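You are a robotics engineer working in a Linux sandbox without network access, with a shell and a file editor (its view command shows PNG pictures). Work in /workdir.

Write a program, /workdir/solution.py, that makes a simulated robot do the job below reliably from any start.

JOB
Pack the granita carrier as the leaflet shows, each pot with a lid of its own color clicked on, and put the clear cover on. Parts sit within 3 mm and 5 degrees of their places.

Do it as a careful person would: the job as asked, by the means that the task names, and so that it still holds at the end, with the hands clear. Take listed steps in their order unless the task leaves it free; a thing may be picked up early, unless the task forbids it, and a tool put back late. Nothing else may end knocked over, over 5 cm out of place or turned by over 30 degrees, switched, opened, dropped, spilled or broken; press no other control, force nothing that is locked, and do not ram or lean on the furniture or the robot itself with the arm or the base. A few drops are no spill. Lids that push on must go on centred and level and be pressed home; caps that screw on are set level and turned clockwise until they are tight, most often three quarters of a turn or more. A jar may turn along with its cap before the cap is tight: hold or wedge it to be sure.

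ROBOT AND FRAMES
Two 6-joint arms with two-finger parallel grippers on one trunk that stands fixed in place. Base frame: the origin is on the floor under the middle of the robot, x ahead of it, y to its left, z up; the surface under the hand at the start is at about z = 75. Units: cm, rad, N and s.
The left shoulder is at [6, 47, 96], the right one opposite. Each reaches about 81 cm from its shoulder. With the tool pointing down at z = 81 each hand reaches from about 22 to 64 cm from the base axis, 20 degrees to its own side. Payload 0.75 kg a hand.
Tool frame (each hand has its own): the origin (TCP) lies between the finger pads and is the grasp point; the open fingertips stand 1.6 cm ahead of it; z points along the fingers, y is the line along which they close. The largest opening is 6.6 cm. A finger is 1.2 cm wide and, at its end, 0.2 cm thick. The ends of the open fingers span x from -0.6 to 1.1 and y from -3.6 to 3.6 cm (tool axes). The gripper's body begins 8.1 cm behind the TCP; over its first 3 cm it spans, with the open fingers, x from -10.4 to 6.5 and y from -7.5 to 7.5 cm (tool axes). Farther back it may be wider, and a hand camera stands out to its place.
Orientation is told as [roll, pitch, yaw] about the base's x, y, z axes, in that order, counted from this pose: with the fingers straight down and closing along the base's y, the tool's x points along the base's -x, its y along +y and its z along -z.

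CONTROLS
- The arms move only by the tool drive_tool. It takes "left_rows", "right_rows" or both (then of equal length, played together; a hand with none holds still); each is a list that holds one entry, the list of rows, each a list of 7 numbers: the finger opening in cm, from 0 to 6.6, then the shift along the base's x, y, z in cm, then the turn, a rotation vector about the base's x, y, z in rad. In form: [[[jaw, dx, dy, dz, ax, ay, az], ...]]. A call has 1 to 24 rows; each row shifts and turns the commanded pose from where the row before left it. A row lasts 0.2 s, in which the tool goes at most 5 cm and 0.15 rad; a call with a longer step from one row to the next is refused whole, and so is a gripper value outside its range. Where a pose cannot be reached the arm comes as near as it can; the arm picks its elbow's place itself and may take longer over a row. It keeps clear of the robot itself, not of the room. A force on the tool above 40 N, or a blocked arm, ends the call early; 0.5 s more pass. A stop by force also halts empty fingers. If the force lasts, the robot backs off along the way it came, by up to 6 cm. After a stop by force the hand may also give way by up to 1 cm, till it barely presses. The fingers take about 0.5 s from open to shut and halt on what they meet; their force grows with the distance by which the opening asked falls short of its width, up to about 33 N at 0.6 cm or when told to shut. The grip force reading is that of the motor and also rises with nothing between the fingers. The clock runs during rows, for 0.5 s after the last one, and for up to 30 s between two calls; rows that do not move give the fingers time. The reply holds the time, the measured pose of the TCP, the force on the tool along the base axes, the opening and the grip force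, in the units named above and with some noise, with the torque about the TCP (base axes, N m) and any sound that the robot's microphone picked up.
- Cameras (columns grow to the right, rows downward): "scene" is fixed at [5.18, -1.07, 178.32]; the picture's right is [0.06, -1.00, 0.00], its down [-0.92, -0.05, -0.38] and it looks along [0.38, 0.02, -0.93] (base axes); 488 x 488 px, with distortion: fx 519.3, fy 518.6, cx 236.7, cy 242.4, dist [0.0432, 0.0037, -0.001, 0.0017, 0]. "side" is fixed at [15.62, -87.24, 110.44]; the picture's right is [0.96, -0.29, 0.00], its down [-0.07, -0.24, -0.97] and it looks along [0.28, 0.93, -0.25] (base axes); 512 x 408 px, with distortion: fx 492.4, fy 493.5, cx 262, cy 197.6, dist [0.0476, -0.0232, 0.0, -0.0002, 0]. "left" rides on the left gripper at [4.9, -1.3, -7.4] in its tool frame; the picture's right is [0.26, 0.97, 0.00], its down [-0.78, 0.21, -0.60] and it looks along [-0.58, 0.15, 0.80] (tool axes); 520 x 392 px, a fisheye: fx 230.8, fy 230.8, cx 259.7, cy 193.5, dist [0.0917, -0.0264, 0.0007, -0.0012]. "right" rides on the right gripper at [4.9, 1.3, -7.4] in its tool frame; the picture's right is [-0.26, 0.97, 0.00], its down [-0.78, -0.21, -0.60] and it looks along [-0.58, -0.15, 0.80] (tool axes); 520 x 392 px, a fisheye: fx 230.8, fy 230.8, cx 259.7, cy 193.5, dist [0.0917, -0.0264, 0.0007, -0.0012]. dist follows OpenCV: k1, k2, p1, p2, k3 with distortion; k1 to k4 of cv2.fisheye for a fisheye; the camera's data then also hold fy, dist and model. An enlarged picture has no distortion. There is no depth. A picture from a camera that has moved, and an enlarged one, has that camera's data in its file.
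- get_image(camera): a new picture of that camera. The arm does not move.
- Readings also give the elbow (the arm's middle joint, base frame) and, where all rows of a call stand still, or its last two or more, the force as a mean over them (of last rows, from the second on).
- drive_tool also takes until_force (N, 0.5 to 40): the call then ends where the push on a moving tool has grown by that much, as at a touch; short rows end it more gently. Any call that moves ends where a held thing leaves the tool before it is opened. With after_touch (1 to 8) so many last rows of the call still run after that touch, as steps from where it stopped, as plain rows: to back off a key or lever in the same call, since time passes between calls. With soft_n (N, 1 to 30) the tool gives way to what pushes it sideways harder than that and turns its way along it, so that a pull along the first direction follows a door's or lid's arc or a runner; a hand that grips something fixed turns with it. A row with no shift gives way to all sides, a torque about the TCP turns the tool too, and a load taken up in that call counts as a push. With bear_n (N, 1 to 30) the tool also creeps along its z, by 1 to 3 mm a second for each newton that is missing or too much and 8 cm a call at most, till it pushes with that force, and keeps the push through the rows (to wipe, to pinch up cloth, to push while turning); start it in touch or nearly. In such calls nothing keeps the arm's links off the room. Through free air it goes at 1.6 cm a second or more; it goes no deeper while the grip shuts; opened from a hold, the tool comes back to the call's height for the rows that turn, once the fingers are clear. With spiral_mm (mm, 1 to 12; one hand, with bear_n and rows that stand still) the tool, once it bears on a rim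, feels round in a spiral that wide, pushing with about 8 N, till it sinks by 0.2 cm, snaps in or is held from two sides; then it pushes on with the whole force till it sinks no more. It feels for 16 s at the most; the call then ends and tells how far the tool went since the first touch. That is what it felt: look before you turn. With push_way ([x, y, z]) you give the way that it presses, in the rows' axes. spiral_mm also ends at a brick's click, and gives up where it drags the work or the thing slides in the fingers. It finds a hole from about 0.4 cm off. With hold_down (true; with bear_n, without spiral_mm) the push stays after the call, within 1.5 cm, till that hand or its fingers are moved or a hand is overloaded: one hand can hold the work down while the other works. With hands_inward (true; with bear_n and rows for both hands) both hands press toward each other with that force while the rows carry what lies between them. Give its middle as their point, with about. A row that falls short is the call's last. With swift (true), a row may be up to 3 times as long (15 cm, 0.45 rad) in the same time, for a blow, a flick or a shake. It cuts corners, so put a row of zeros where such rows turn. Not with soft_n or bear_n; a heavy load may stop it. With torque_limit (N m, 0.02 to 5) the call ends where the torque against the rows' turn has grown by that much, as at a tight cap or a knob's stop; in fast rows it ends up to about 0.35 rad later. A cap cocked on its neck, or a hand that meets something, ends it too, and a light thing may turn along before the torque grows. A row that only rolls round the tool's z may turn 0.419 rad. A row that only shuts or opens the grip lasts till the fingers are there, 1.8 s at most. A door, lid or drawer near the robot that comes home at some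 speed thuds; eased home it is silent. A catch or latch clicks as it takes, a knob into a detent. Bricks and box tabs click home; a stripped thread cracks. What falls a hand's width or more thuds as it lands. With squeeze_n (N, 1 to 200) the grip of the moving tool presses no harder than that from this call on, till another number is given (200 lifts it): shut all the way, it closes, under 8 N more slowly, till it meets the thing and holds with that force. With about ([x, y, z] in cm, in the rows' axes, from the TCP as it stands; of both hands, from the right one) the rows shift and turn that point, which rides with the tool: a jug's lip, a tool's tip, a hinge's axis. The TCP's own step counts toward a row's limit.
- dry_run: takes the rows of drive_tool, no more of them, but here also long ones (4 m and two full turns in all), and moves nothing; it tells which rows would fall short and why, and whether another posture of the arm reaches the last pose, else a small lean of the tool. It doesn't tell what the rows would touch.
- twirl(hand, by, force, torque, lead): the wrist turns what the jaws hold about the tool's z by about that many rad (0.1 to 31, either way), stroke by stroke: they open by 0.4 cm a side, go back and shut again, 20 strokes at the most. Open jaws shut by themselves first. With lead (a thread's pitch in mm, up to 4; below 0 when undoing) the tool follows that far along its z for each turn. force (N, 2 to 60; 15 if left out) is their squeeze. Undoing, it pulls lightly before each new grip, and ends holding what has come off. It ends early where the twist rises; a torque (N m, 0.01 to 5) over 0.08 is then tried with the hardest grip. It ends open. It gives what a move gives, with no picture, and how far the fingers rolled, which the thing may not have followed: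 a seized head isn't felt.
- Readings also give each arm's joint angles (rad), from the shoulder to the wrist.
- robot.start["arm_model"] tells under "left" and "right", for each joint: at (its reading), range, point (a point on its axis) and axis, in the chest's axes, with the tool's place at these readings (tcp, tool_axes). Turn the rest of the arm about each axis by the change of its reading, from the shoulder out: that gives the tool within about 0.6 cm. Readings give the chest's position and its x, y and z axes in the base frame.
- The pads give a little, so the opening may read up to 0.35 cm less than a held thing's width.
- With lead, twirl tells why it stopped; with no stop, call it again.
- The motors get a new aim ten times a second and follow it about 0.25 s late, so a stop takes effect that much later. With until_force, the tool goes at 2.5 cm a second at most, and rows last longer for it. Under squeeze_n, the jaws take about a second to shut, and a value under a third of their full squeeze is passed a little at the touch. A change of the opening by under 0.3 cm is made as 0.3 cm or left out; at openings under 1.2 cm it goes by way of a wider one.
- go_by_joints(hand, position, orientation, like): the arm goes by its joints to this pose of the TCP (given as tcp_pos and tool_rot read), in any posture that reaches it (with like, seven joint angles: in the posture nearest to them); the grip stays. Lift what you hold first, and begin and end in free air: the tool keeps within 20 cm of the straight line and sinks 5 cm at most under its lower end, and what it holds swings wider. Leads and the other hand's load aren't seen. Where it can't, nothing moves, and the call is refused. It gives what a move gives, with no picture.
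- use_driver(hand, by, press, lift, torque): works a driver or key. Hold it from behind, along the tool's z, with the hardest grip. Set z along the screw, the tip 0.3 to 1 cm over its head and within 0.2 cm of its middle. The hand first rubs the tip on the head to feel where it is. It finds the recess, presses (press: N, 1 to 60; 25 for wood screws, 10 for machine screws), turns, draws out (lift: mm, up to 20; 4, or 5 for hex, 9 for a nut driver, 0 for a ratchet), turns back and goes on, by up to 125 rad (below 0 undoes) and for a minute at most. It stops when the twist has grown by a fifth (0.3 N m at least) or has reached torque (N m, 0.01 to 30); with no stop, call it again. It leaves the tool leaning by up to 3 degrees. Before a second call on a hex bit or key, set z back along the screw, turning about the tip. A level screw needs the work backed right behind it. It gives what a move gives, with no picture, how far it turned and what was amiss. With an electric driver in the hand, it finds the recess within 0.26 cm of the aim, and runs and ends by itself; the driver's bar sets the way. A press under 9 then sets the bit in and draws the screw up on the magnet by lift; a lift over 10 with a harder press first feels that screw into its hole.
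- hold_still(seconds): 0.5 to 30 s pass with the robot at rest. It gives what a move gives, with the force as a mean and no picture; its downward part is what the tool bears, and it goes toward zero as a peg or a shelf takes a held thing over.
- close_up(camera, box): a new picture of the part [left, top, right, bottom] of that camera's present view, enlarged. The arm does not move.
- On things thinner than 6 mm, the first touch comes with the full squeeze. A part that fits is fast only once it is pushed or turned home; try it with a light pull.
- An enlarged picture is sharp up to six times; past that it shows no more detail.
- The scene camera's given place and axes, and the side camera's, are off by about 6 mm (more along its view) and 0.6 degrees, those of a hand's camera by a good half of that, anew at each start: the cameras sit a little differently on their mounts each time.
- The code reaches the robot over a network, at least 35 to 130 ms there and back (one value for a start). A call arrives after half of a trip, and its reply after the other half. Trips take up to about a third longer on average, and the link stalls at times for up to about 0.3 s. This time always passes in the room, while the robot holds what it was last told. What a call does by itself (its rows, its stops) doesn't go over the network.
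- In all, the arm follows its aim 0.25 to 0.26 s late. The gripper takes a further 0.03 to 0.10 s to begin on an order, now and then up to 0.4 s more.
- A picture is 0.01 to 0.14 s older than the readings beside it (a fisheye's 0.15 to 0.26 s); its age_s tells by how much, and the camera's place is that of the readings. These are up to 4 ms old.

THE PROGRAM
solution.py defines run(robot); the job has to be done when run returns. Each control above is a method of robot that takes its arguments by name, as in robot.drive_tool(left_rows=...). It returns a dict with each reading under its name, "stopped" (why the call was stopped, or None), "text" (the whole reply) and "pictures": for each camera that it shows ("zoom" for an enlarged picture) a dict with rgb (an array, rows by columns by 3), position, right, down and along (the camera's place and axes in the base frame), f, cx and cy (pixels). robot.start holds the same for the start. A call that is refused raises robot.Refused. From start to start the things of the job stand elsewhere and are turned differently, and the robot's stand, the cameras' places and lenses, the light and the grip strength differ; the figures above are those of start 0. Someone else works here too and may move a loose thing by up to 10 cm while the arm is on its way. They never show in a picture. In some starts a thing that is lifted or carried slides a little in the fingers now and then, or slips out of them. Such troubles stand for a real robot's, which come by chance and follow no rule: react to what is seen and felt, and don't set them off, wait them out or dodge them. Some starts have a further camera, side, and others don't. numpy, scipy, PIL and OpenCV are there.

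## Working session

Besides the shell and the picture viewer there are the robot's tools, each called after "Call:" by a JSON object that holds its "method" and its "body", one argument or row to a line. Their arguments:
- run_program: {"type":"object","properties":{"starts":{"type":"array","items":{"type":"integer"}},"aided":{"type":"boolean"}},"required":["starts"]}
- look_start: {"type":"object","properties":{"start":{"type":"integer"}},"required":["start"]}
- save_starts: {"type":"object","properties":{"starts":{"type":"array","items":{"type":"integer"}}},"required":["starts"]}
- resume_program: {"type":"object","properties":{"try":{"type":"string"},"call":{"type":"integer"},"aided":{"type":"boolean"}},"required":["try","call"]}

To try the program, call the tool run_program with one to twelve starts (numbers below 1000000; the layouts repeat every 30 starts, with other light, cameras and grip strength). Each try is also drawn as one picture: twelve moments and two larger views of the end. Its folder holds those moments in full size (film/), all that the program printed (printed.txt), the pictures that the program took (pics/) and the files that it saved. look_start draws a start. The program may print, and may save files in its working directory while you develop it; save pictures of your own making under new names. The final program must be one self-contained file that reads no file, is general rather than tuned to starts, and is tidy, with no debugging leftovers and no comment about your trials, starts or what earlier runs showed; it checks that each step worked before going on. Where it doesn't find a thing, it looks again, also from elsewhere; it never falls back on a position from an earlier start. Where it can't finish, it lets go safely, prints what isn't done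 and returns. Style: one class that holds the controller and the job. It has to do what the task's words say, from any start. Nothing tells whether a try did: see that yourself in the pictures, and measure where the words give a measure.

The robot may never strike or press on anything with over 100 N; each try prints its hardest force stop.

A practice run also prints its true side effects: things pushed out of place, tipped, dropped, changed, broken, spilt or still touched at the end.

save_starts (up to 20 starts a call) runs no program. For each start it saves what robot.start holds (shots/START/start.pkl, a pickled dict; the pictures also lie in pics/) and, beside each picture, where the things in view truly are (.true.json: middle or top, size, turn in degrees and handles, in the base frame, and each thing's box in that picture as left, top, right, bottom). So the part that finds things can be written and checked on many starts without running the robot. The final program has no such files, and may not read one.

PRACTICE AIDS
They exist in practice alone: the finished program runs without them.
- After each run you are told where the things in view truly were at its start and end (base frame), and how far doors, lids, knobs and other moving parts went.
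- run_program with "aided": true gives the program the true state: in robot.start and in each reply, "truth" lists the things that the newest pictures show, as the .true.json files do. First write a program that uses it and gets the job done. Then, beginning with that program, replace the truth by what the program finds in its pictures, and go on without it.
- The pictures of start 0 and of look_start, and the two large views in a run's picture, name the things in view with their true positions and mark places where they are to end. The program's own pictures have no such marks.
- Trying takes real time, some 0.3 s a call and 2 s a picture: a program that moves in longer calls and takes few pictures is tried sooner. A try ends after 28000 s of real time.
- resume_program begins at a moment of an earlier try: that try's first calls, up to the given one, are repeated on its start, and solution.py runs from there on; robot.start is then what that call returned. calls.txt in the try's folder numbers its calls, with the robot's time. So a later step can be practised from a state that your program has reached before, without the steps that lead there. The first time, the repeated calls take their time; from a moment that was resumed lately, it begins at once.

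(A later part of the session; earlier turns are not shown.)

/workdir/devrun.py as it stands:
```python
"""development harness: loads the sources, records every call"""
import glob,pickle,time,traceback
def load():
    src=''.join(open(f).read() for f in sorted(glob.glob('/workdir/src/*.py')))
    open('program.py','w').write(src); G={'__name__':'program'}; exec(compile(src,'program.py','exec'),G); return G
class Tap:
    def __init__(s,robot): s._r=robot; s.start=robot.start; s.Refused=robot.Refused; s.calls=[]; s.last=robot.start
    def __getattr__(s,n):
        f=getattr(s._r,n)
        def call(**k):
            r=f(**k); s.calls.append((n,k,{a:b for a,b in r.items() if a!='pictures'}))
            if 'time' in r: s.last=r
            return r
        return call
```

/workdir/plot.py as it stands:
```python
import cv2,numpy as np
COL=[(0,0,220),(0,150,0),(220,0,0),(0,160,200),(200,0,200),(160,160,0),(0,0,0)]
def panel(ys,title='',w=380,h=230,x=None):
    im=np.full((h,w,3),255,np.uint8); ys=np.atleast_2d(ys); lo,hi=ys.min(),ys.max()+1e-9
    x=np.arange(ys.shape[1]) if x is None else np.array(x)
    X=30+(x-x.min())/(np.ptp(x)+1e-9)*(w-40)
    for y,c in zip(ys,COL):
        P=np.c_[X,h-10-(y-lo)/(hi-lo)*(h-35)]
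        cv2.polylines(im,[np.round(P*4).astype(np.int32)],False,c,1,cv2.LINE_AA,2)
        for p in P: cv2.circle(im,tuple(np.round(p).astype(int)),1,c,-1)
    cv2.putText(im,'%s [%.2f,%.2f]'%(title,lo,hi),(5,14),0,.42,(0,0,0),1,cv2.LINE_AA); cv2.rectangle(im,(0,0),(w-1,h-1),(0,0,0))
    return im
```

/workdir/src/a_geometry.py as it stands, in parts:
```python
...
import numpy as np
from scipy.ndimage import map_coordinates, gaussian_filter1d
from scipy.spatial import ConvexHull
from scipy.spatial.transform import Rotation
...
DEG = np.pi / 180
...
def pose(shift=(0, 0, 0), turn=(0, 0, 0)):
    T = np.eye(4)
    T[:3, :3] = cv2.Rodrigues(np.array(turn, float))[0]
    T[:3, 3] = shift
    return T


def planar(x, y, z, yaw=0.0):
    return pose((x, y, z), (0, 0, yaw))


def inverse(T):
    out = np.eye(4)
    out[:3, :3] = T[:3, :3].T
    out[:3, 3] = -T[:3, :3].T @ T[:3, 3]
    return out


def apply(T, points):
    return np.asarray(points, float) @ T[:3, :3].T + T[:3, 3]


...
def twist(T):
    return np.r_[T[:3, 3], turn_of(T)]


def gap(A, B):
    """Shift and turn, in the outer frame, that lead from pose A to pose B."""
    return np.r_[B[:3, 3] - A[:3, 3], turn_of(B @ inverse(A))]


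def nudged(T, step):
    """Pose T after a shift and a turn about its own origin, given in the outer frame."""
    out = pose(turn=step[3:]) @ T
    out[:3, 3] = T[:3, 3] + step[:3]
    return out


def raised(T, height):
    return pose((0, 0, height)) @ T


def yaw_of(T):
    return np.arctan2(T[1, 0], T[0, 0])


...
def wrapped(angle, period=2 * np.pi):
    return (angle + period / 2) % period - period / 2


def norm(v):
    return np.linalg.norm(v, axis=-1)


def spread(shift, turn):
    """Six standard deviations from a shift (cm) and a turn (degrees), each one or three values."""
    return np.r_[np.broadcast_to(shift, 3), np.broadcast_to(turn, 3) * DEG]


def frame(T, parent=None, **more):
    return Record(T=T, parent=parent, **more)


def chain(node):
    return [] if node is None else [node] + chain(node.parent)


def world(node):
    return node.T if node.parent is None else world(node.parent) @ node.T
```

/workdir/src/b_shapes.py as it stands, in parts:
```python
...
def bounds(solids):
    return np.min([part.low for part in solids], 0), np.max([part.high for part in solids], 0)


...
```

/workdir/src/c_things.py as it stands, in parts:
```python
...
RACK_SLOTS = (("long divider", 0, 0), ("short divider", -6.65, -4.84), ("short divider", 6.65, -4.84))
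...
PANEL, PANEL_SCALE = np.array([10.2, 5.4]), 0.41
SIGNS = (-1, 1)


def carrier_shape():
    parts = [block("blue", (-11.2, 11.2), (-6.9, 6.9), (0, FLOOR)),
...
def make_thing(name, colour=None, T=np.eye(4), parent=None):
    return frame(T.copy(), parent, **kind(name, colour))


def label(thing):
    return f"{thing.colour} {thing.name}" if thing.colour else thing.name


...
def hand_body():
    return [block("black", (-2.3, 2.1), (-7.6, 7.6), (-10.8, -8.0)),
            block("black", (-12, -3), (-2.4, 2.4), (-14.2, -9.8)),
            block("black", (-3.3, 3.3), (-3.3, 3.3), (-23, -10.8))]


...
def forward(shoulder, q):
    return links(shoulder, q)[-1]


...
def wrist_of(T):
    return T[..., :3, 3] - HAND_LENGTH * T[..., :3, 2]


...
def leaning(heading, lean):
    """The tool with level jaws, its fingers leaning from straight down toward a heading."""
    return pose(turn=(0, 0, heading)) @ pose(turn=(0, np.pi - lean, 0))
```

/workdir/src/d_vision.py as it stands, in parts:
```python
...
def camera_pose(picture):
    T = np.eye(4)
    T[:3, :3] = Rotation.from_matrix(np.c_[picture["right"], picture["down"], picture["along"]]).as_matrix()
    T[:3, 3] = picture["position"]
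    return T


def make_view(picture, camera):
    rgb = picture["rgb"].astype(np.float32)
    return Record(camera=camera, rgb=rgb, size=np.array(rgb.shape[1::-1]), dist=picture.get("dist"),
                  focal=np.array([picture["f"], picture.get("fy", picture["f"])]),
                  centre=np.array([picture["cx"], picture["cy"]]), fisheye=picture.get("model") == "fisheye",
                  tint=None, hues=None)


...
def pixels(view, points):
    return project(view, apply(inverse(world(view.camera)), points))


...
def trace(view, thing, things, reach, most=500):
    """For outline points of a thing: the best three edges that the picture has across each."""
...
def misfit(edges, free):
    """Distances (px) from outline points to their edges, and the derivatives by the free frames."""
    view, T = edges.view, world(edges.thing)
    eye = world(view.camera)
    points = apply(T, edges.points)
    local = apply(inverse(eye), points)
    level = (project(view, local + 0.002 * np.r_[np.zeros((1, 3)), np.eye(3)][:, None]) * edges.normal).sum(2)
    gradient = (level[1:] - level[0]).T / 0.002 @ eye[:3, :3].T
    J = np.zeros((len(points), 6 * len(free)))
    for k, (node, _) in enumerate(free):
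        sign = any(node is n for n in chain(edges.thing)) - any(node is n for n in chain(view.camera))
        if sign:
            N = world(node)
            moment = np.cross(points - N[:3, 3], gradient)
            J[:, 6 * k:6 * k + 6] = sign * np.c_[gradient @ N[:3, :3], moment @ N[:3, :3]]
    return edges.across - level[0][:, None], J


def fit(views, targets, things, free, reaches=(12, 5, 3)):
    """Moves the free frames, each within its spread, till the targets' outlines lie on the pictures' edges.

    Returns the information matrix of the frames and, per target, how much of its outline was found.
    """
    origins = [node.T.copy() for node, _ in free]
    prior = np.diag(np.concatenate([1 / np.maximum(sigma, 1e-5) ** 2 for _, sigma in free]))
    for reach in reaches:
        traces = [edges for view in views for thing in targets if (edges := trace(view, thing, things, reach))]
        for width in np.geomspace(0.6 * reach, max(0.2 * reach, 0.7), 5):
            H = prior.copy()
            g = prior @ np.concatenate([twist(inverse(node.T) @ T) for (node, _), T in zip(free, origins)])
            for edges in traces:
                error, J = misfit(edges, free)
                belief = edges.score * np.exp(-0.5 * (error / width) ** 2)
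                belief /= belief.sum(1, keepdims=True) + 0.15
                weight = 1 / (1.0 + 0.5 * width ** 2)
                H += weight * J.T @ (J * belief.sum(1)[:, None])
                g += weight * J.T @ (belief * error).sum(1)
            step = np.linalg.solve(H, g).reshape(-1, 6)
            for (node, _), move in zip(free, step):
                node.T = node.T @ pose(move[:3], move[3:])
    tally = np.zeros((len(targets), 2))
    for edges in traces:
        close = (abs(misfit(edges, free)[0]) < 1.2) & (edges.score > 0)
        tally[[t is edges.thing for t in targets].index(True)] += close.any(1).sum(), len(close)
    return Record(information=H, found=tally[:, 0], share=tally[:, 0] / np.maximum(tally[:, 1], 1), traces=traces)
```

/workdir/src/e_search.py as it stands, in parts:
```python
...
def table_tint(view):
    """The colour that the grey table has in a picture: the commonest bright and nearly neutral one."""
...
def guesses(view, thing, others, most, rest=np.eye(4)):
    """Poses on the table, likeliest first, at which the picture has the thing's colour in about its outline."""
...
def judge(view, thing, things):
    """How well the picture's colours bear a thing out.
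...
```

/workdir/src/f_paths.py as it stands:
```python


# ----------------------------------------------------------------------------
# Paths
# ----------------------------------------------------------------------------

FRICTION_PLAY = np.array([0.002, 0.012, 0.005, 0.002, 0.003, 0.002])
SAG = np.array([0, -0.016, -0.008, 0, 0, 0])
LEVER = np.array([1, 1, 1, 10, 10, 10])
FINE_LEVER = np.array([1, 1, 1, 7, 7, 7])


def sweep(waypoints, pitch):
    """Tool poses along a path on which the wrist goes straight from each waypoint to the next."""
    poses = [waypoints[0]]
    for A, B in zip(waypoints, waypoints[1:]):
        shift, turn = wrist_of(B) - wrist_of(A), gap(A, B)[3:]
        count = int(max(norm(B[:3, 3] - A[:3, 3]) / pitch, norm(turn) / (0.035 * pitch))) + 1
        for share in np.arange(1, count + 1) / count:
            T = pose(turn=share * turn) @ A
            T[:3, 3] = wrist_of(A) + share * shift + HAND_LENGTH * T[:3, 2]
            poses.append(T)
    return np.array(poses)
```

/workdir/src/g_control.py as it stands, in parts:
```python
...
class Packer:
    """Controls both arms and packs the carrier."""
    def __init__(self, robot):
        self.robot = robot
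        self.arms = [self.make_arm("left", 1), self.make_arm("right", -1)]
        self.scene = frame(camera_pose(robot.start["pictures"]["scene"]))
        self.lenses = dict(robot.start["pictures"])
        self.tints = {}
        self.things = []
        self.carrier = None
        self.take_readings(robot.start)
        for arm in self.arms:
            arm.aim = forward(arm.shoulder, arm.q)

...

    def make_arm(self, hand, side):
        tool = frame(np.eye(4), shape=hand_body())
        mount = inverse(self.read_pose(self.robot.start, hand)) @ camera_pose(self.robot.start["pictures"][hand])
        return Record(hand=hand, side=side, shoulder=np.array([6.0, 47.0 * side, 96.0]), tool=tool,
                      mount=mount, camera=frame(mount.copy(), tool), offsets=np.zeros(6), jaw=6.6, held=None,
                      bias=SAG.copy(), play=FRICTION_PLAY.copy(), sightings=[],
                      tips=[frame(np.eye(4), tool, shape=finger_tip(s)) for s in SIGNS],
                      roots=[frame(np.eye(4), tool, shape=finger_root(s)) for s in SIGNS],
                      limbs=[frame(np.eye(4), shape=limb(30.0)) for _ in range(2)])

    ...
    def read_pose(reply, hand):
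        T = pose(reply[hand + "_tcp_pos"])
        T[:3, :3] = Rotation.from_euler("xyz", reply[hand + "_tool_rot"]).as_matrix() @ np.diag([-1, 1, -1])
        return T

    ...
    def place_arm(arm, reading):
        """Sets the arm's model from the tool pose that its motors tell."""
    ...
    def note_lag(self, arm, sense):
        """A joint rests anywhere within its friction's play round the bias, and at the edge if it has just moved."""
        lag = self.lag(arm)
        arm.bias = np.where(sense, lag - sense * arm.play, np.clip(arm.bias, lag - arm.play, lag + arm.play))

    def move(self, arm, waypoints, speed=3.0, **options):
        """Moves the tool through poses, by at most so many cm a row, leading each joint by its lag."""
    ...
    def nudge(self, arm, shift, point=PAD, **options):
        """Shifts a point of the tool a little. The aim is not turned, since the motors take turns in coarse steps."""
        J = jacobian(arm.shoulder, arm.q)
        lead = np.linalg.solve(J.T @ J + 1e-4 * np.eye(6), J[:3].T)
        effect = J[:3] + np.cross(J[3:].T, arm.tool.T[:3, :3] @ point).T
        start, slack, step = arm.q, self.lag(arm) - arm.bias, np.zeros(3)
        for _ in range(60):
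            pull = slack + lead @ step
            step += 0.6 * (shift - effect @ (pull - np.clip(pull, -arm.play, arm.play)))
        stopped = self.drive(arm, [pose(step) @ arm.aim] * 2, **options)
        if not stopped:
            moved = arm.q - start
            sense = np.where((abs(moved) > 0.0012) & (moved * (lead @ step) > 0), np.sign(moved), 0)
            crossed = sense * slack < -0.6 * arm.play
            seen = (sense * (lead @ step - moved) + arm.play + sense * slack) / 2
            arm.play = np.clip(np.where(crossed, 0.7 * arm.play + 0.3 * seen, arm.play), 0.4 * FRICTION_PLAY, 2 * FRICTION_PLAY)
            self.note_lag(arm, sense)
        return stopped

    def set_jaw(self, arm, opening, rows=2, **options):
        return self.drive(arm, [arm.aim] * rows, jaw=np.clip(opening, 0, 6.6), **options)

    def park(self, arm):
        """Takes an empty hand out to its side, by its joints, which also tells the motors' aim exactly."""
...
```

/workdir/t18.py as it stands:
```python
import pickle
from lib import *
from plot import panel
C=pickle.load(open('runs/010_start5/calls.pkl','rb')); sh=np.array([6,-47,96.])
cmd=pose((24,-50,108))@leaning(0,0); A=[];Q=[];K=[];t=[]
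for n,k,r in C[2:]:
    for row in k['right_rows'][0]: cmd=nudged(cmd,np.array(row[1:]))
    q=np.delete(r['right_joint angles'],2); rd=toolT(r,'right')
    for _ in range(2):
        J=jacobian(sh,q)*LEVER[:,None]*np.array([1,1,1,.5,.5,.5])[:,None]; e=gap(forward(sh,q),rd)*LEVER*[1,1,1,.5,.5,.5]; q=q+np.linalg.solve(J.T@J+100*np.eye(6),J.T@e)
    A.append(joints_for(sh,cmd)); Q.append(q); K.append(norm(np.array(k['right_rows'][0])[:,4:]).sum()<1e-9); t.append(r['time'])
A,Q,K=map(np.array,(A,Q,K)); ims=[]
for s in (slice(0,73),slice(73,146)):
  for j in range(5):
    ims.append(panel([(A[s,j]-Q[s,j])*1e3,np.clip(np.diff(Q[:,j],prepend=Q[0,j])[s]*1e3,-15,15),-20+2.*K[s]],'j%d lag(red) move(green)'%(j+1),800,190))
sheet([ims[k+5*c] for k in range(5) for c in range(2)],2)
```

View /workdir/pics/m.png

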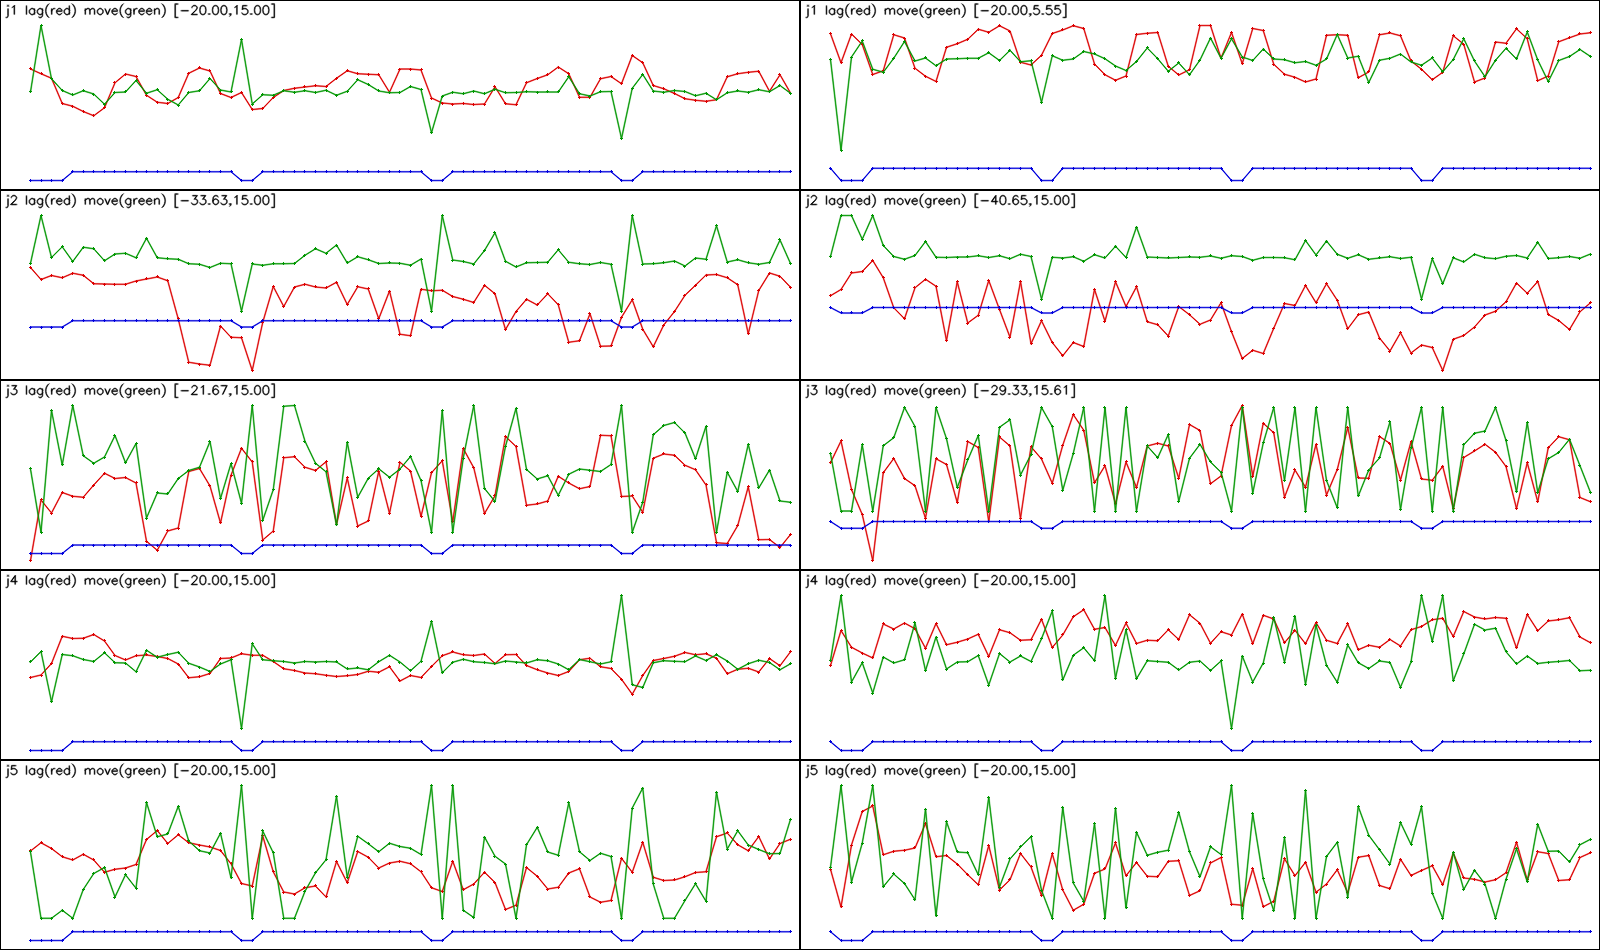

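```bash
cd /workdir && cat >> t18.py <<'EOF'
from scipy.optimize import least_squares
segs=[]; i=0
while i<len(K):
    if K[i]:
        j=i
        while j<len(K) and K[j]: j+=1
        segs.append((i-1,j)); i=j
    else: i+=1
def sim(a,q,b,play,creep,soft):
    # one step ahead predictions of the moves
    slack=a[:-1]-q[:-1]-b; pull=slack+np.diff(a)
    over=np.logaddexp(0,(pull-play)/soft)*soft-np.logaddexp(0,(-pull-play)/soft)*soft
    return over+creep*(pull-over)-np.diff(q)
for blk in range(4):
  S=segs[4*blk:4*blk+4]
  for j in range(6):
    def f(p): return np.concatenate([sim(A[a:b,j]*1e3,Q[a:b,j]*1e3,p[3+k],p[0],p[1],abs(p[2])+.05) for k,(a,b) in enumerate(S)])
    b0=[np.mean(A[a:b,j]-Q[a:b,j])*1e3 for a,b in S]
    r=least_squares(f,[FRICTION_PLAY[j]*1e3,.05,.5]+b0,loss='soft_l1'); print(blk,j+1,r.x.round(2),'rms %.2f'%r.fun.std(),'moves %.2f'%np.concatenate([np.diff(Q[a:b,j]) for a,b in S]).__mul__(1e3).std())
EOF
python3 t18.py
```

```text
0 1 [ 4.35  0.05 -0.    0.61  0.54  0.76  2.24] rms 0.57 moves 1.15
0 2 [ 14.1   -0.02   1.8  -19.06 -20.88 -23.19 -17.79] rms 0.78 moves 2.55
0 3 [  0.15 -60.48   5.32  -8.77  -6.2   -2.17  -7.59] rms 2.20 moves 9.35
0 4 [ 5.25  0.23  0.    1.01 -1.2   0.28  0.64] rms 0.71 moves 1.23
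0 5 [  0.12 -30.33   2.47   0.36  -4.51  -7.48  -1.21] rms 1.33 moves 10.66
0 6 [  0.05 -70.97   2.05   2.72   0.89   1.58   1.64] rms 1.05 moves 2.28
1 1 [ 3.65 -0.01 -0.06  0.97  1.4   0.67  0.35] rms 0.57 moves 1.56
1 2 [  0.31 -60.09   9.09 -20.44 -24.81 -25.84 -23.33] rms 0.72 moves 3.39
1 3 [13.16  0.38 -0.   -8.09  0.14  0.2  -5.3 ] rms 3.95 moves 17.48
1 4 [3.17 0.13 0.   5.11 7.23 6.45 7.47] rms 0.80 moves 5.05
1 5 [ 3.94  0.12 -0.    1.09 -5.79 -5.5  -2.97] rms 2.46 moves 9.80
1 6 [ 3.22  0.02  0.75  2.52 -1.69 -4.29 -5.61] rms 1.56 moves 12.37
2 1 [ 3.21 -0.04  0.41  1.18  2.1   2.45  0.65] rms 0.73 moves 1.80
2 2 [ 11.49   0.01   0.52 -18.49 -16.46 -16.3  -16.34] rms 0.72 moves 2.50
2 3 [ 7.26  0.01  2.27 -3.02 -3.52 -4.2  -4.53] rms 1.61 moves 5.68
2 4 [ 2.18  0.3   0.    1.24 -1.5  -1.28 -0.41] rms 0.33 moves 0.62
2 5 [ 2.99 -0.17  0.99 -4.17 -4.66 -4.68 -2.39] rms 1.42 moves 6.81
2 6 [ 3.07  0.1  -0.   -1.9   5.01  5.16  0.17] rms 0.82 moves 2.20
3 1 [ 3.53 -0.    0.17  1.86  0.01  1.56  1.42] rms 0.58 moves 1.50
3 2 [ 20.13   0.02   1.08 -24.23 -27.23 -24.83 -24.02] rms 0.84 moves 2.17
3 3 [  0.17 -42.37   3.6  -10.61  -7.87 -12.    -5.02] rms 2.36 moves 9.26
3 4 [ 2.49  0.16 -0.   -8.1  -2.89 -5.94 -9.87] rms 1.15 moves 3.67
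3 5 [  0.05 -64.56   2.12  -0.3   -2.39   1.07  -9.37] rms 2.06 moves 11.11
3 6 [ 3.55  0.19  0.    7.99  3.62  7.52 10.71] rms 1.60 moves 5.00
```

```bash
cd /workdir && python3 - <<'EOF'
s=open('src/g_control.py').read()
a=s.index('            crossed = sense'); b=s.index('            self.note_lag(arm, sense)\n        return stopped\n\n    def set_jaw')
s=s[:a]+s[b:]
s=s.replace("arm.play","FRICTION_PLAY").replace(" play=FRICTION_PLAY.copy(),","")
s=s.replace("(abs(moved) > 0.0012)","(abs(moved) > 0.25 * FRICTION_PLAY)")
open('src/g_control.py','w').write(s)
s=open('src/f_paths.py').read()
s=s.replace("np.array([0.002, 0.012, 0.005, 0.002, 0.003, 0.002])","np.array([3.2, 14, 7, 2.8, 3, 3]) / 1000").replace("np.array([0, -0.016, -0.008, 0, 0, 0])","np.array([0, -19, -6, 0, -2, 0]) / 1000")
open('src/f_paths.py','w').write(s)
EOF
cat > solution.py <<'EOF'
import sys; sys.path.insert(0,'/workdir')
import devrun,pickle
def run(robot):
    globals().update(devrun.load()); tap=devrun.Tap(robot); P=Packer(tap); rng=np.random.default_rng(0); out=open('log.txt','w')
    np.set_printoptions(precision=3,suppress=True,linewidth=170)
    for arm in P.arms: P.park(arm)
    arm=P.arms[1]
    def err(T): return gap(arm.tool.T@pose(PAD),T@pose(PAD))
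    def fmt(e): return '%.2f %4.1f %.1f'%(norm(e[:2])*10,e[2]*10,norm(e[3:])/DEG)
    for p,az,th in(((50,-10,92),.7,.45),((55,-5,92),1.57,.8),((38,-20,92),0,0),((56,-2,92),.7,.75)):
        T0=pose(p)@leaning(az,th); P.move(arm,[raised(T0,5),raised(T0,2.5)],1.5); print('arrive',gap(arm.tool.T,raised(T0,2.5)),arm.q,file=out)
        for k in range(3):
            T=nudged(T0,np.r_[rng.normal(0,.15,3),rng.normal(0,.01,3)]); es=[]
            P.move(arm,[raised(T,3),raised(T,1)],1); es.append(fmt(err(raised(T,1)))); P.move(arm,[raised(T,.4)]); es.append(fmt(err(raised(T,.4))))
            for it in range(10):
                if it==5: T=nudged(T,np.r_[rng.normal(0,.1,2),0,0,0,0]); es.append('>>')
                G=raised(arm.tool.T,-.2); G[:2,3]=T[:2,3]; e=err(T)[:3]; P.nudge(arm,np.r_[.8*e[:2],-.2]); e=err(T); e[2]=G[2,3]-arm.tool.T[2,3]; es.append(fmt(e))
            print('|'.join(es),file=out)
    out.close(); pickle.dump(tap.calls,open('calls.pkl','wb'))
EOF
```

```text
(no output)
```

Call:
{"method": "run_program", "body": {
  "starts": [6]
}}

```text
start 6: the program ran to its end; ended at 188 s after 152 calls; force stops 0; side effects: none; picture: runs/011_start6/film.png
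truly, at the start (base frame, cm): carrier base middle [54.7, -14.0, 77.1], turned -87.0 degrees; long divider middle [33.6, -8.2, 77.8], turned -88.0 degrees; short divider middle [28.6, -1.8, 77.8], turned -88.0 degrees; freezer pack middle [37.3, -29.0, 78.1], turned -1.0 degrees; short divider middle [29.0, -15.0, 77.8], turned -88.0 degrees; freezer pack middle [56.1, -31.0, 78.1], turned -14.0 degrees; spoon packet middle [31.1, -46.8, 77.8], turned 115.0 degrees; granita pot middle [67.3, 13.1, 77.7], turned -149.0 degrees; granita pot middle [58.5, 7.4, 77.7], turned -121.0 degrees; granita pot middle [64.7, 27.0, 77.7], turned -116.0 degrees; granita pot middle [49.6, 4.3, 77.7], turned 139.0 degrees; granita pot middle [53.0, 27.8, 77.7], turned 26.0 degrees; granita pot middle [58.2, 14.9, 77.7], turned -94.0 degrees; carrier cover middle [49.5, -44.0, 79.3], turned 3.0 degrees; pot lid middle [48.3, 12.8, 75.8], turned -116.0 degrees; pot lid middle [38.4, 25.9, 75.8], turned -81.0 degrees
truly, at the end (base frame, cm): carrier base middle [54.7, -14.0, 77.1], turned -87.0 degrees; long divider middle [33.6, -8.2, 77.8], turned -88.0 degrees; short divider middle [28.6, -1.8, 77.8], turned -88.0 degrees; freezer pack middle [37.3, -29.0, 78.1], turned -1.0 degrees; short divider middle [29.0, -15.0, 77.8], turned -88.0 degrees; freezer pack middle [56.1, -31.0, 78.1], turned -14.0 degrees; spoon packet middle [31.1, -46.8, 77.8], turned 115.0 degrees; granita pot middle [67.3, 13.1, 77.7], turned -149.0 degrees; granita pot middle [58.5, 7.4, 77.7], turned -121.0 degrees; granita pot middle [64.7, 27.0, 77.7], turned -116.0 degrees; granita pot middle [49.6, 4.3, 77.7], turned 139.0 degrees; granita pot middle [53.0, 27.8, 77.7], turned 26.0 degrees;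 granita pot middle [58.2, 14.9, 77.7], turned -94.0 degrees; carrier cover middle [49.5, -44.0, 79.3], turned 3.0 degrees; pot lid middle [48.3, 12.8, 75.8], turned -116.0 degrees; pot lid middle [38.4, 25.9, 75.8], turned -81.0 degrees
```

```bash
cd /workdir && cat runs/011_start6/log.txt
```

```text
arrive [ 0.21   0.06   0.12  -0.001 -0.001 -0.003] [ 0.7    0.494  1.319  0.004  0.878 -0.005]
1.66 -0.0 0.5|1.49  0.1 0.3|0.52  0.7 0.6|0.24 -0.1 0.8|0.35 -1.1 0.6|0.27 -0.4 0.6|0.36  0.4 0.3|>>|0.37  0.7 0.6|0.24 -0.1 0.7|0.21 -0.7 0.6|0.48 -0.4 0.4|0.29  0.5 0.4
1.73  1.6 0.2|0.98  0.2 0.2|1.14  0.5 0.2|0.95  1.1 0.2|0.54 -1.8 0.4|0.38  0.5 0.4|1.91 -0.2 0.2|>>|0.98  2.3 0.5|1.29 -1.9 0.2|0.47  0.2 0.2|0.37  1.8 0.2|0.50  1.0 0.1
1.62 -1.8 0.1|1.00  3.3 0.7|1.50 -1.6 0.9|0.44  0.1 1.2|0.79 -1.1 0.9|0.15 -0.6 1.0|0.20  0.1 0.7|>>|1.18  1.6 0.8|0.84 -0.6 0.4|0.75 -0.7 0.4|0.68  1.2 0.4|1.22  0.2 0.6
arrive [-0.13   0.27   0.26   0.003  0.005  0.004] [ 0.511  0.842  0.841  0.759  1.125 -1.279]
2.61 -1.7 0.4|2.14  0.9 0.3|1.73 -0.8 0.5|0.64 -1.7 0.6|1.33 -1.8 0.6|1.23 -0.7 0.5|1.22 -1.6 0.5|>>|0.60  0.4 0.8|0.60 -1.5 0.8|1.10  3.2 1.0|0.42  1.4 0.6|0.65  0.9 0.6
2.18  6.7 0.7|1.87  3.2 0.6|1.75 -2.5 0.3|1.62 -2.3 0.5|0.76  4.9 0.4|1.19  1.0 0.4|0.49 -1.1 0.7|>>|0.46 -3.4 0.9|0.88  1.2 1.0|1.12  2.1 1.2|0.21 -3.5 1.2|1.37  0.3 1.2
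1.83  0.8 0.2|0.73 -0.4 0.4|1.39 -2.0 0.7|0.52  2.5 0.2|0.87 -2.1 0.5|0.92  1.4 0.7|0.27  0.3 0.8|>>|0.27  0.4 0.4|1.75 -0.0 0.5|0.24  0.1 0.4|1.15  2.6 0.2|0.57 -1.9 0.3
arrive [-0.1   -0.26  -0.18  -0.01   0.009  0.007] [0.703 0.251 1.622 0.002 1.255 0.71 ]
2.04 -1.2 0.3|0.72  1.5 0.2|0.74  0.2 0.2|0.81  0.2 0.2|0.88  1.0 0.3|1.17  0.1 0.3|0.48 -0.4 0.3|>>|0.87 -0.5 0.3|1.04  0.3 0.3|1.43  0.1 0.4|0.18 -0.4 0.3|1.21  0.0 0.3
2.43  2.0 0.2|0.19 -2.0 0.2|0.49  0.8 0.1|0.18  0.2 0.2|0.97  0.9 0.2|0.45 -0.3 0.1|0.31  0.2 0.1|>>|0.45 -0.3 0.1|0.71  0.7 0.1|0.51 -0.0 0.2|0.45  0.8 0.2|0.60 -1.1 0.1
2.53 -1.3 0.3|1.82  1.4 0.4|0.90 -0.9 0.3|0.65  0.2 0.4|1.10 -0.1 0.4|0.36 -0.1 0.4|0.50  0.2 0.6|>>|0.87  0.9 0.7|0.27  1.2 0.6|0.29 -0.3 0.7|0.92  0.5 0.6|0.13 -0.2 0.6
arrive [ 0.03   0.15   0.12   0.005 -0.004  0.001] [ 0.74   0.715  1.046 -0.049  0.638  0.069]
0.22  2.1 0.3|0.91 -0.1 0.5|1.49 -1.4 0.4|0.35  0.5 0.3|0.55  0.8 0.3|0.05  1.7 0.5|0.36 -0.4 0.5|>>|0.83  0.7 0.3|0.65 -0.4 0.4|1.01 -0.0 0.4|0.98  1.8 0.9|0.62 -1.3 0.5
0.98 -1.0 0.4|1.53  4.1 0.8|1.58 -3.2 0.9|0.40  0.6 0.9|0.31  0.4 0.8|0.63  1.2 0.6|0.74 -1.2 0.9|>>|0.20 -0.2 0.9|0.46 -0.5 0.8|0.64  1.1 0.5|0.86  1.6 0.5|0.23  0.8 0.9
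0.78 -3.5 0.2|1.09  1.5 0.2|2.04  1.3 0.3|1.50 -1.5 0.4|1.54 -1.3 0.4|0.68 -0.5 0.4|0.63  0.9 0.4|>>|0.40  1.4 0.4|0.73  1.1 0.5|0.47 -0.4 0.5|0.75 -1.5 0.4|0.98  1.7 0.6
```

```bash
cd /workdir && python3 - <<'EOF'
import pickle
from lib import *
D=pickle.load(open('runs/007_start3/log.pkl','rb')); seen=set()
for r in D['log']:
    if r.get('pictures') and r['tag'][:9] not in seen:
        seen.add(r['tag'][:9])
        for k,p in r['pictures'].items():
            print(r['tag'],k,p['rgb'].shape,{a:(np.round(b,3) if not isinstance(b,str) else b) for a,b in p.items() if a not in('rgb','position','down','dist')},[k for k in r if 'left' not in k and 'right' not in k][:6],'right_tcp_pos' in r)
    if len(seen)>7: break
print({k:p['rgb'].shape for k,p in D['start']['pictures'].items()})
print([ (r['tag'],r['text'][:300]) for r in D['log'] if r['tag'].startswith('zoomright')][:1])
EOF
sed -n 1,60p t4.py
```

```text
leftF left (392, 520, 3) {'right': array([-0.256,  0.966,  0.007]), 'along': array([ 0.578,  0.159, -0.801]), 'f': np.float64(230.8), 'cx': np.float64(259.7), 'cy': np.float64(193.5), 'fy': np.float64(230.8), 'model': 'fisheye', 'age_s': np.float64(0.233)} ['stopped', 'text', 'taken', 'truth', 'pictures', 'tag'] False
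zoomleftF zoom (520, 520, 3) {'right': array([-0.256,  0.966,  0.007]), 'along': array([ 0.578,  0.159, -0.801]), 'f': np.float64(357.7), 'cx': np.float64(259.1), 'cy': np.float64(175.9), 'age_s': np.float64(0.246)} ['stopped', 'text', '1.55 times; it has an f, cx and cy of its own', 'truth', 'pictures', 'tag'] False
rightF right (392, 520, 3) {'right': array([ 0.254,  0.967, -0.004]), 'along': array([ 0.577, -0.155, -0.802]), 'f': np.float64(230.8), 'cx': np.float64(259.7), 'cy': np.float64(193.5), 'fy': np.float64(230.8), 'model': 'fisheye', 'age_s': np.float64(0.233)} ['stopped', 'text', 'taken', 'truth', 'pictures', 'tag'] False
zoomrightF zoom (520, 520, 3) {'right': array([ 0.254,  0.967, -0.004]), 'along': array([ 0.577, -0.155, -0.802]), 'f': np.float64(357.7), 'cx': np.float64(259.1), 'cy': np.float64(175.9), 'age_s': np.float64(0.236)} ['stopped', 'text', '1.55 times; it has an f, cx and cy of its own', 'truth', 'pictures', 'tag'] False
scene scene (488, 488, 3) {'right': array([ 0.416, -0.91 ,  0.   ]), 'along': array([ 0.281,  0.128, -0.951]), 'f': np.float64(525.6), 'cx': np.float64(236.7), 'cy': np.float64(242.4), 'fy': np.float64(524.8), 'model': 'radial', 'age_s': np.float64(0.05)} ['stopped', 'text', 'taken', 'truth', 'pictures', 'tag'] False
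zoomscenelong divider zoom (488, 488, 3) {'right': array([ 0.416, -0.91 ,  0.   ]), 'along': array([ 0.281,  0.128, -0.951]), 'f': np.float64(1708.2), 'cx': np.float64(272.3), 'cy': np.float64(154.2), 'age_s': np.float64(0.054)} ['stopped', 'text', '3.25 times; it has an f, cx and cy of its own', 'truth', 'pictures', 'tag'] False
zoomsidelong divider zoom (410, 512, 3) {'right': array([ 0.901, -0.435,  0.   ]), 'along': array([ 0.375,  0.778, -0.504]), 'f': np.float64(1271.9), 'cx': np.float64(425.1), 'cy': np.float64(162.8), 'age_s': np.float64(0.096)} ['stopped', 'text', '2.74 times; it has an f, cx and cy of its own', 'truth', 'pictures', 'tag'] False
zoomsideshort divider zoom (410, 512, 3) {'right': array([ 0.901, -0.435,  0.   ]), 'along': array([ 0.375,  0.778, -0.504]), 'f': np.float64(2382.3), 'cx': np.float64(706.4), 'cy': np.float64(192.5), 'age_s': np.float64(0.046)} ['stopped', 'text', '5.13 times; it has an f, cx and cy of its own', 'truth', 'pictures', 'tag'] False
{'scene': (488, 488, 3), 'right': (392, 520, 3), 'left': (392, 520, 3), 'side': (408, 512, 3)}
[('zoomrightF', '1.55 times; it has an f, cx and cy of its own')]
import pickle,time,sys
from models0 import *
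import dev
out={}
for run,cp in(('005_start8',(52.2,2.2,75,-93.1*DEG)),('005_start1',(49.5,-2.2,75,-90*DEG))):
    L=pickle.load(open(f'runs/{run}/log.pkl','rb'))['log']
    car=frame(planar(*cp),shape=carrier_shape()); prev={}
    for k,r in enumerate(L):
        if r['tag']=='go': prev=last if k else r; last=r
        if r['tag'] in('right','left'):
            h=r['tag'];p=list(r['pictures'].values())[0]
            tool=frame(toolT(last,h)); cam=frame(inverse(tool.T)@camera_pose(p),tool)
            F=[frame(pose((0,s*3.3,0)),tool,shape=finger_shape(s,tz=1.9,tw=.9,tt=.6)+finger_root(s)) for s in(-1,1)]
            v=make_view(p,cam)
            res=fit([v],[car],[car]+F,[(tool,spread(1.0,4))],(30,20,12,5,3))
            res=fit([v],[car],[car]+F,[(tool,spread(3.0,10))],(3,))
            out.setdefault((run,h),[]).append(dict(q=dev.qread(last,h),qprev=dev.qread(prev,h),qc=dev.ik(h,*last['cmd'][h]),qcprev=dev.ik(h,*prev['cmd'][h]),read=toolT(last,h),true=tool.T,mount=cam.T,H=res.information,share=res.share[0],found=res.found[0],F=last[h+'_contact_force'],M=last[h+'_ft_torque'],camread=camera_pose(p)))
pickle.dump(out,open('poses.pkl','wb'))
for k,v in out.items(): print(k,np.round([x['share'] for x in v],2)); print(np.array([twist(inverse(v[0]['mount'])@x['mount']) for x in v]).std(0))
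```

```bash
cd /workdir && cat > src/h_looking.py <<'EOF'

    # ------------------------------------------------------------------------
    # Looking
    # ------------------------------------------------------------------------

    def picture(self, camera):
        view = make_view(self.robot.get_image(camera=camera.name)["pictures"][camera.name], camera)
        view.tint = camera.tint = table_tint(view) if camera.tint is None else camera.tint
        return view

    def zoom(self, camera, points, margin=1.25):
        """An enlarged picture of the part of a camera's view that holds some points."""
        lens = camera.lens
        uv = np.clip(pixels(lens, points), 0, lens.size)
        half = np.clip(margin * np.ptp(uv, axis=0).max() / 2, lens.size[0] / 12, lens.size.min() / 2)
        middle = np.clip((uv.min(0) + uv.max(0)) / 2, half, lens.size - half)
        box = [int(round(edge)) for edge in np.r_[middle - half, middle + half]]
        view = make_view(self.robot.close_up(camera=camera.name, box=box)["pictures"]["zoom"], camera)
        view.tint = camera.tint
        return view

    def in_sight(self, *more):
        """All that can hide something from a camera."""
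        parts = [part for arm in self.arms for part in (arm.tool, *arm.tips, *arm.roots, *arm.limbs)]
        return self.things + parts + [thing for thing in more if not among(thing, self.things)]

    def place_on_table(self, view, thing, reaches):
        """Fits a thing that stands on the table to a view and rates it from 0 to 1."""
        things = self.in_sight(thing)
        result = fit([view], [thing], things, [(thing, spread([1.5, 1.5, 0], [0, 0, 10 * (thing.period > 0)]))], reaches)
        colours = judge(view, thing, things)
        return colours.match * (1 - colours.spill) * result.share[0] * min(1, colours.visible / 0.5)

    def find(self, view, kinds):
        """Looks in a view for one more thing of these kinds, and makes sure of it in an enlarged picture."""
        options = [make_thing(*kind_, T) for kind_ in kinds for T in guesses(view, make_thing(*kind_), self.in_sight(), 4)]
        options.sort(key=lambda thing: -self.place_on_table(view, thing, (6, 3)))
        best, best_rating = None, 0.3
        while options and best_rating < 0.6:
            close = [thing for thing in options if norm(mark(thing).mean(0) - mark(options[0]).mean(0)) < 4]
            options = [thing for thing in options if not among(thing, close)]
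            detail = self.zoom(view.camera, np.vstack([mark(thing) for thing in close]))
            for thing in close:
                rating = self.place_on_table(detail, thing, (20, 10, 5, 3))
                if rating > best_rating:
                    best, best_rating, thing.view, thing.rating = thing, rating, detail, rating
        return best

    def survey(self):
        """Finds all things of the job with the scene camera."""
        view = self.picture(self.scene)
        for name, colour in STOCK:
            rivals = [(other, colour) for other in ("pot", "lid")] if colour else [(name, None)]
            missing = [kind_ for kind_ in rivals if len(self.all_of(*kind_)) < STOCK.count(kind_)]
            if missing and (thing := self.find(view, rivals)):
                self.things.append(thing)
                if name == "rack":
                    self.things += [make_thing(divider, None, planar(x, y, 1.2), thing) for divider, x, y in RACK_SLOTS]
        self.carrier = (self.all_of("carrier") or [None])[0]

    def all_of(self, name, colour=None):
        return [thing for thing in self.things if thing.name == name and colour in (None, thing.colour)]

    def find_fingers(self, arm):
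        """Finds how the hand's camera sits on its mount, from its pictures of the fingertips."""
        views, tips = [], []
        for opening in (3.0, 6.6):
            self.set_jaw(arm, opening, 4)
            ends = apply(arm.tool.T, [(0, s * 5, z) for s in SIGNS for z in (-2, 2)])
            views.append(self.zoom(arm.camera, ends, 1.1))
            tips.append([frame(part.T, arm.tool, shape=part.shape) for part in arm.tips + arm.roots])
        for view, parts in zip(views, tips):
            view.only = parts
        result = fit(views, tips[0][:2] + tips[1][:2], [], [(arm.camera, spread(0.35, 0.4))], (25, 14, 8, 4))
        return result

    def sight_carrier(self, arm):
        """Measures where the hand's camera truly is, against the carrier."""
        view, things, believed = self.picture(arm.camera), self.in_sight(), arm.tool.T
        starts = [believed]
        if len(arm.sightings) < 2:
            others = [thing for thing in things if thing is not self.carrier]
            starts += [self.carrier.T @ inverse(T) @ believed for T in guesses(view, self.carrier, others, 1)
                       if abs(wrapped(yaw_of(T) - yaw_of(self.carrier.T))) < 0.5]
        outcomes = []
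        for arm.tool.T in starts:
            fit([view], [self.carrier], things, [(arm.tool, spread(1.0, 4))], (30, 20, 12, 5, 3))
            result = fit([view], [self.carrier], things, [(arm.camera, spread(0, 0)), (arm.tool, spread(3, 10))], (3,))
            outcomes.append(Record(q=arm.q, tool=inverse(self.carrier.T) @ arm.tool.T, share=result.share[0],
                                   information=result.information[6:, 6:], mount=arm.camera.T))
        arm.tool.T = believed
        return max(outcomes, key=lambda outcome: outcome.share)

    def calibrate(self, arm):
        """Finds by how much each joint's reading is off, from views of the carrier in different postures."""
        arm.sightings = []
        for turn, lean, back, height in LOOKOUTS:
            spot = self.carrier.T[:3, 3]
            heading = np.arctan2(*(spot - arm.shoulder)[1::-1]) + arm.side * turn * DEG
            T = pose(spot + (-back * np.cos(heading), -back * np.sin(heading), height)) @ leaning(heading, lean * DEG)
            self.travel(arm, within_reach(arm.shoulder, T))
            sighting = self.sight_carrier(arm)
            if sighting.share > 0.5:
                arm.sightings.append(sighting)
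                self.solve_offsets()

    def solve_offsets(self):
        """The joints' offsets, the cameras' mounts and the carrier's place that best explain all sightings."""
        scale = np.r_[1.5, 1.5, 1.5 * DEG, np.tile(np.r_[np.full(6, 1.5 * DEG), spread(0.04, 0.15)], 2)]
        origin = self.carrier.T

        def misfits(x):
            values = x * scale
            carrier = nudged(origin, np.r_[values[:2], 0, 0, 0, values[2]])
            rows = [x]
            for arm, own in zip(self.arms, values[3:].reshape(2, 12)):
                for seen in arm.sightings:
                    tool = forward(arm.shoulder, seen.q + own[:6]) @ pose(own[6:9], own[9:])
                    doubt = np.linalg.inv(seen.information) + np.diag(spread(0.05, 0.15) ** 2)
                    rows.append(np.linalg.solve(np.linalg.cholesky(doubt), twist(inverse(carrier @ seen.tool) @ tool)))
            return np.concatenate(rows)

        result = least_squares(misfits, np.zeros(len(scale)), loss="soft_l1", f_scale=2.0, max_nfev=25)
        values = result.x * scale
        self.carrier.T = nudged(origin, np.r_[values[:2], 0, 0, 0, values[2]])
        for arm, own in zip(self.arms, values[3:].reshape(2, 12)):
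            arm.offsets = own[:6]
            self.place_arm(arm, forward(arm.shoulder, arm.q))
        self.debug = values, result.fun[len(scale):].reshape(-1, 6)

    def travel(self, arm, T):
        self.move(arm, [T])
EOF
python3 - <<'EOF'
import re
def sub(f,a,b):
    s=open(f).read(); assert a in s,(f,a); open(f,'w').write(s.replace(a,b))
sub('src/a_geometry.py',"from scipy.ndimage import map_coordinates, gaussian_filter1d\n","from scipy.ndimage import gaussian_filter1d\nfrom scipy.optimize import least_squares\n")
sub('src/a_geometry.py',"def world(node):","def among(node, nodes):\n    return any(node is other for other in nodes)\n\n\ndef world(node):")
sub('src/d_vision.py',"tint=None, hues=None)","tint=None, hues=None, only=None)")
sub('src/d_vision.py',"traces = [edges for view in views for thing in targets if (edges := trace(view, thing, things, reach))]",
 "traces = [edges for view in views for thing in targets\n                  if among(thing, view.only or things) and (edges := trace(view, thing, view.only or things, reach))]")
sub('src/d_vision.py',"sign = any(node is n for n in chain(edges.thing)) - any(node is n for n in chain(view.camera))","sign = among(node, chain(edges.thing)) - among(node, chain(view.camera))")
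sub('src/c_things.py',"def label(thing):",'''def mark(thing):
    """The corners, in the base frame, of what is coloured in a thing."""
    low, high = bounds([part for part in thing.shape if PAINTS[part.paint] == thing.paint])
    return apply(world(thing), list(itertools.product(*zip(low, high))))


def label(thing):''')
sub('src/c_things.py',"SIGNS = (-1, 1)\n",'''SIGNS = (-1, 1)
STOCK = ([(name, None) for name in ("carrier", "leaflet", "rack", "freezer pack", "freezer pack", "cover", "spoon packet")]
         + [(name, colour) for colour in FLAVOURS for name in ("pot", "pot", "lid", "lid")])
''')
sub('src/f_paths.py',"def sweep(",'''# Views of the carrier for calibration: turn from the shoulder's bearing, lean, distance back, height
LOOKOUTS = ((0, 15, 14, 19), (0, 0, 17, 12), (-45, 10, 11, 15), (-35, 35, 12, 12), (0, 35, 10, 11),
            (40, 30, 10, 11), (45, 10, 14, 14))
REACH = 58.0


def within_reach(shoulder, T):
    """The tool pose, drawn level toward the shoulder as far as is needed to reach it."""
    away = wrist_of(T) - shoulder
    excess = max(norm(away[:2]) - np.sqrt(max(REACH ** 2 - away[2] ** 2, 0)), 0)
    return pose(np.r_[-excess * away[:2] / norm(away[:2]), 0]) @ T


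def sweep(''')
sub('src/g_control.py','''        self.scene = frame(camera_pose(robot.start["pictures"]["scene"]))
        self.lenses = dict(robot.start["pictures"])
        self.tints = {}
''','''        self.scene = self.make_camera("scene")
''')
sub('src/g_control.py','''        tool = frame(np.eye(4), shape=hand_body())
        mount = inverse(self.read_pose(self.robot.start, hand)) @ camera_pose(self.robot.start["pictures"][hand])
''','''        tool = frame(self.read_pose(self.robot.start, hand), shape=hand_body())
''')
sub('src/g_control.py',"mount=mount, camera=frame(mount.copy(), tool),","camera=self.make_camera(hand, tool),")
sub('src/g_control.py',"    def make_arm(",'''    def make_camera(self, name, tool=None):
        picture = self.robot.start["pictures"][name]
        camera = frame((inverse(tool.T) if tool else np.eye(4)) @ camera_pose(picture), tool, name=name, tint=None)
        camera.lens = make_view(picture, camera)
        return camera

    def make_arm(''')
EOF
cat >> devrun.py <<'EOF'
class Dbg:
    """logs, and draws every fit"""
    def __init__(s,G):
        s.G=G; s.out=open('log.txt','w',buffering=1); s.n=0; import os,numpy as np; os.makedirs('dbg',exist_ok=True); np.set_printoptions(precision=2,suppress=True,linewidth=200)
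    def log(s,*a): print(*a,file=s.out)
    def draw(s,view,things,targets,tag,scale=1):
        import cv2,numpy as np
        G=s.G; im=np.clip(view.rgb,0,255).astype(np.uint8)[:,:,::-1].copy()
        if scale!=1: im=cv2.resize(im,None,fx=scale,fy=scale,interpolation=cv2.INTER_CUBIC)
        for t in targets:
            e=G['trace'](view,t,view.only or things,3) if G['among'](t,view.only or things) else None
            if e:
                uv=G['pixels'](view,G['apply'](G['world'](t),e.points)); ok=((abs(G['misfit'](e,[])[0])<1.2)&(e.score>0)).any(1)
                for u,o in zip(uv,ok): cv2.circle(im,tuple(np.round(((u+.5)*scale-.5)*4).astype(int)),4,(0,255,0) if o else (255,0,255),-1,cv2.LINE_AA,2)
        s.n+=1; cv2.putText(im,'%d %s'%(s.n,tag),(3,14),0,.5,(0,0,255),1,cv2.LINE_AA); cv2.imwrite('dbg/%03d.jpg'%s.n,im); return s.n
EOF
cat > solution.py <<'EOF'
import sys; sys.path.insert(0,'/workdir')
import devrun,pickle,time
def run(robot):
    G=devrun.load(); globals().update(G); tap=devrun.Tap(robot); P=Packer(tap); D=devrun.Dbg(G); t=time.time()
    for arm in P.arms: P.park(arm)
    for arm in P.arms:
        m=arm.camera.T.copy(); r=P.find_fingers(arm); D.log('fingers',r.share,r.found,twist(inverse(m)@arm.camera.T)*[10,10,10,57,57,57])
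        for v in {id(e.view):e.view for e in r.traces}.values(): D.draw(v,[],v.only[:2],'fingers')
    P.survey(); D.log('survey',time.time()-t,[(label(x),round(getattr(x,'rating',0),2)) for x in P.things])
    D.draw(P.picture(P.scene),P.in_sight(),P.things,'survey',2)
    for x in P.things:
        if hasattr(x,'view'): D.draw(x.view,P.in_sight(),[x],label(x))
    pickle.dump([(x.name,x.colour,world(x)) for x in P.things],open('things.pkl','wb'))
    sc=P.sight_carrier
    def sight_carrier(arm):
        s=sc(arm); D.log('  share %.2f'%s.share,gap(arm.tool.T,P.carrier.T@s.tool)*[10,10,10,57,57,57]); return s
    P.sight_carrier=sight_carrier
    for arm in P.arms:
        P.calibrate(arm); P.park(arm); D.log(arm.hand,arm.offsets/DEG,P.carrier.T[:3,3],yaw_of(P.carrier.T)/DEG,time.time()-t)
    D.log(P.debug[0][3:].reshape(2,12)[:,6:]*[10,10,10,57,57,57]); D.log(norm(P.debug[1]))
EOF
```

```text
(no output)
```

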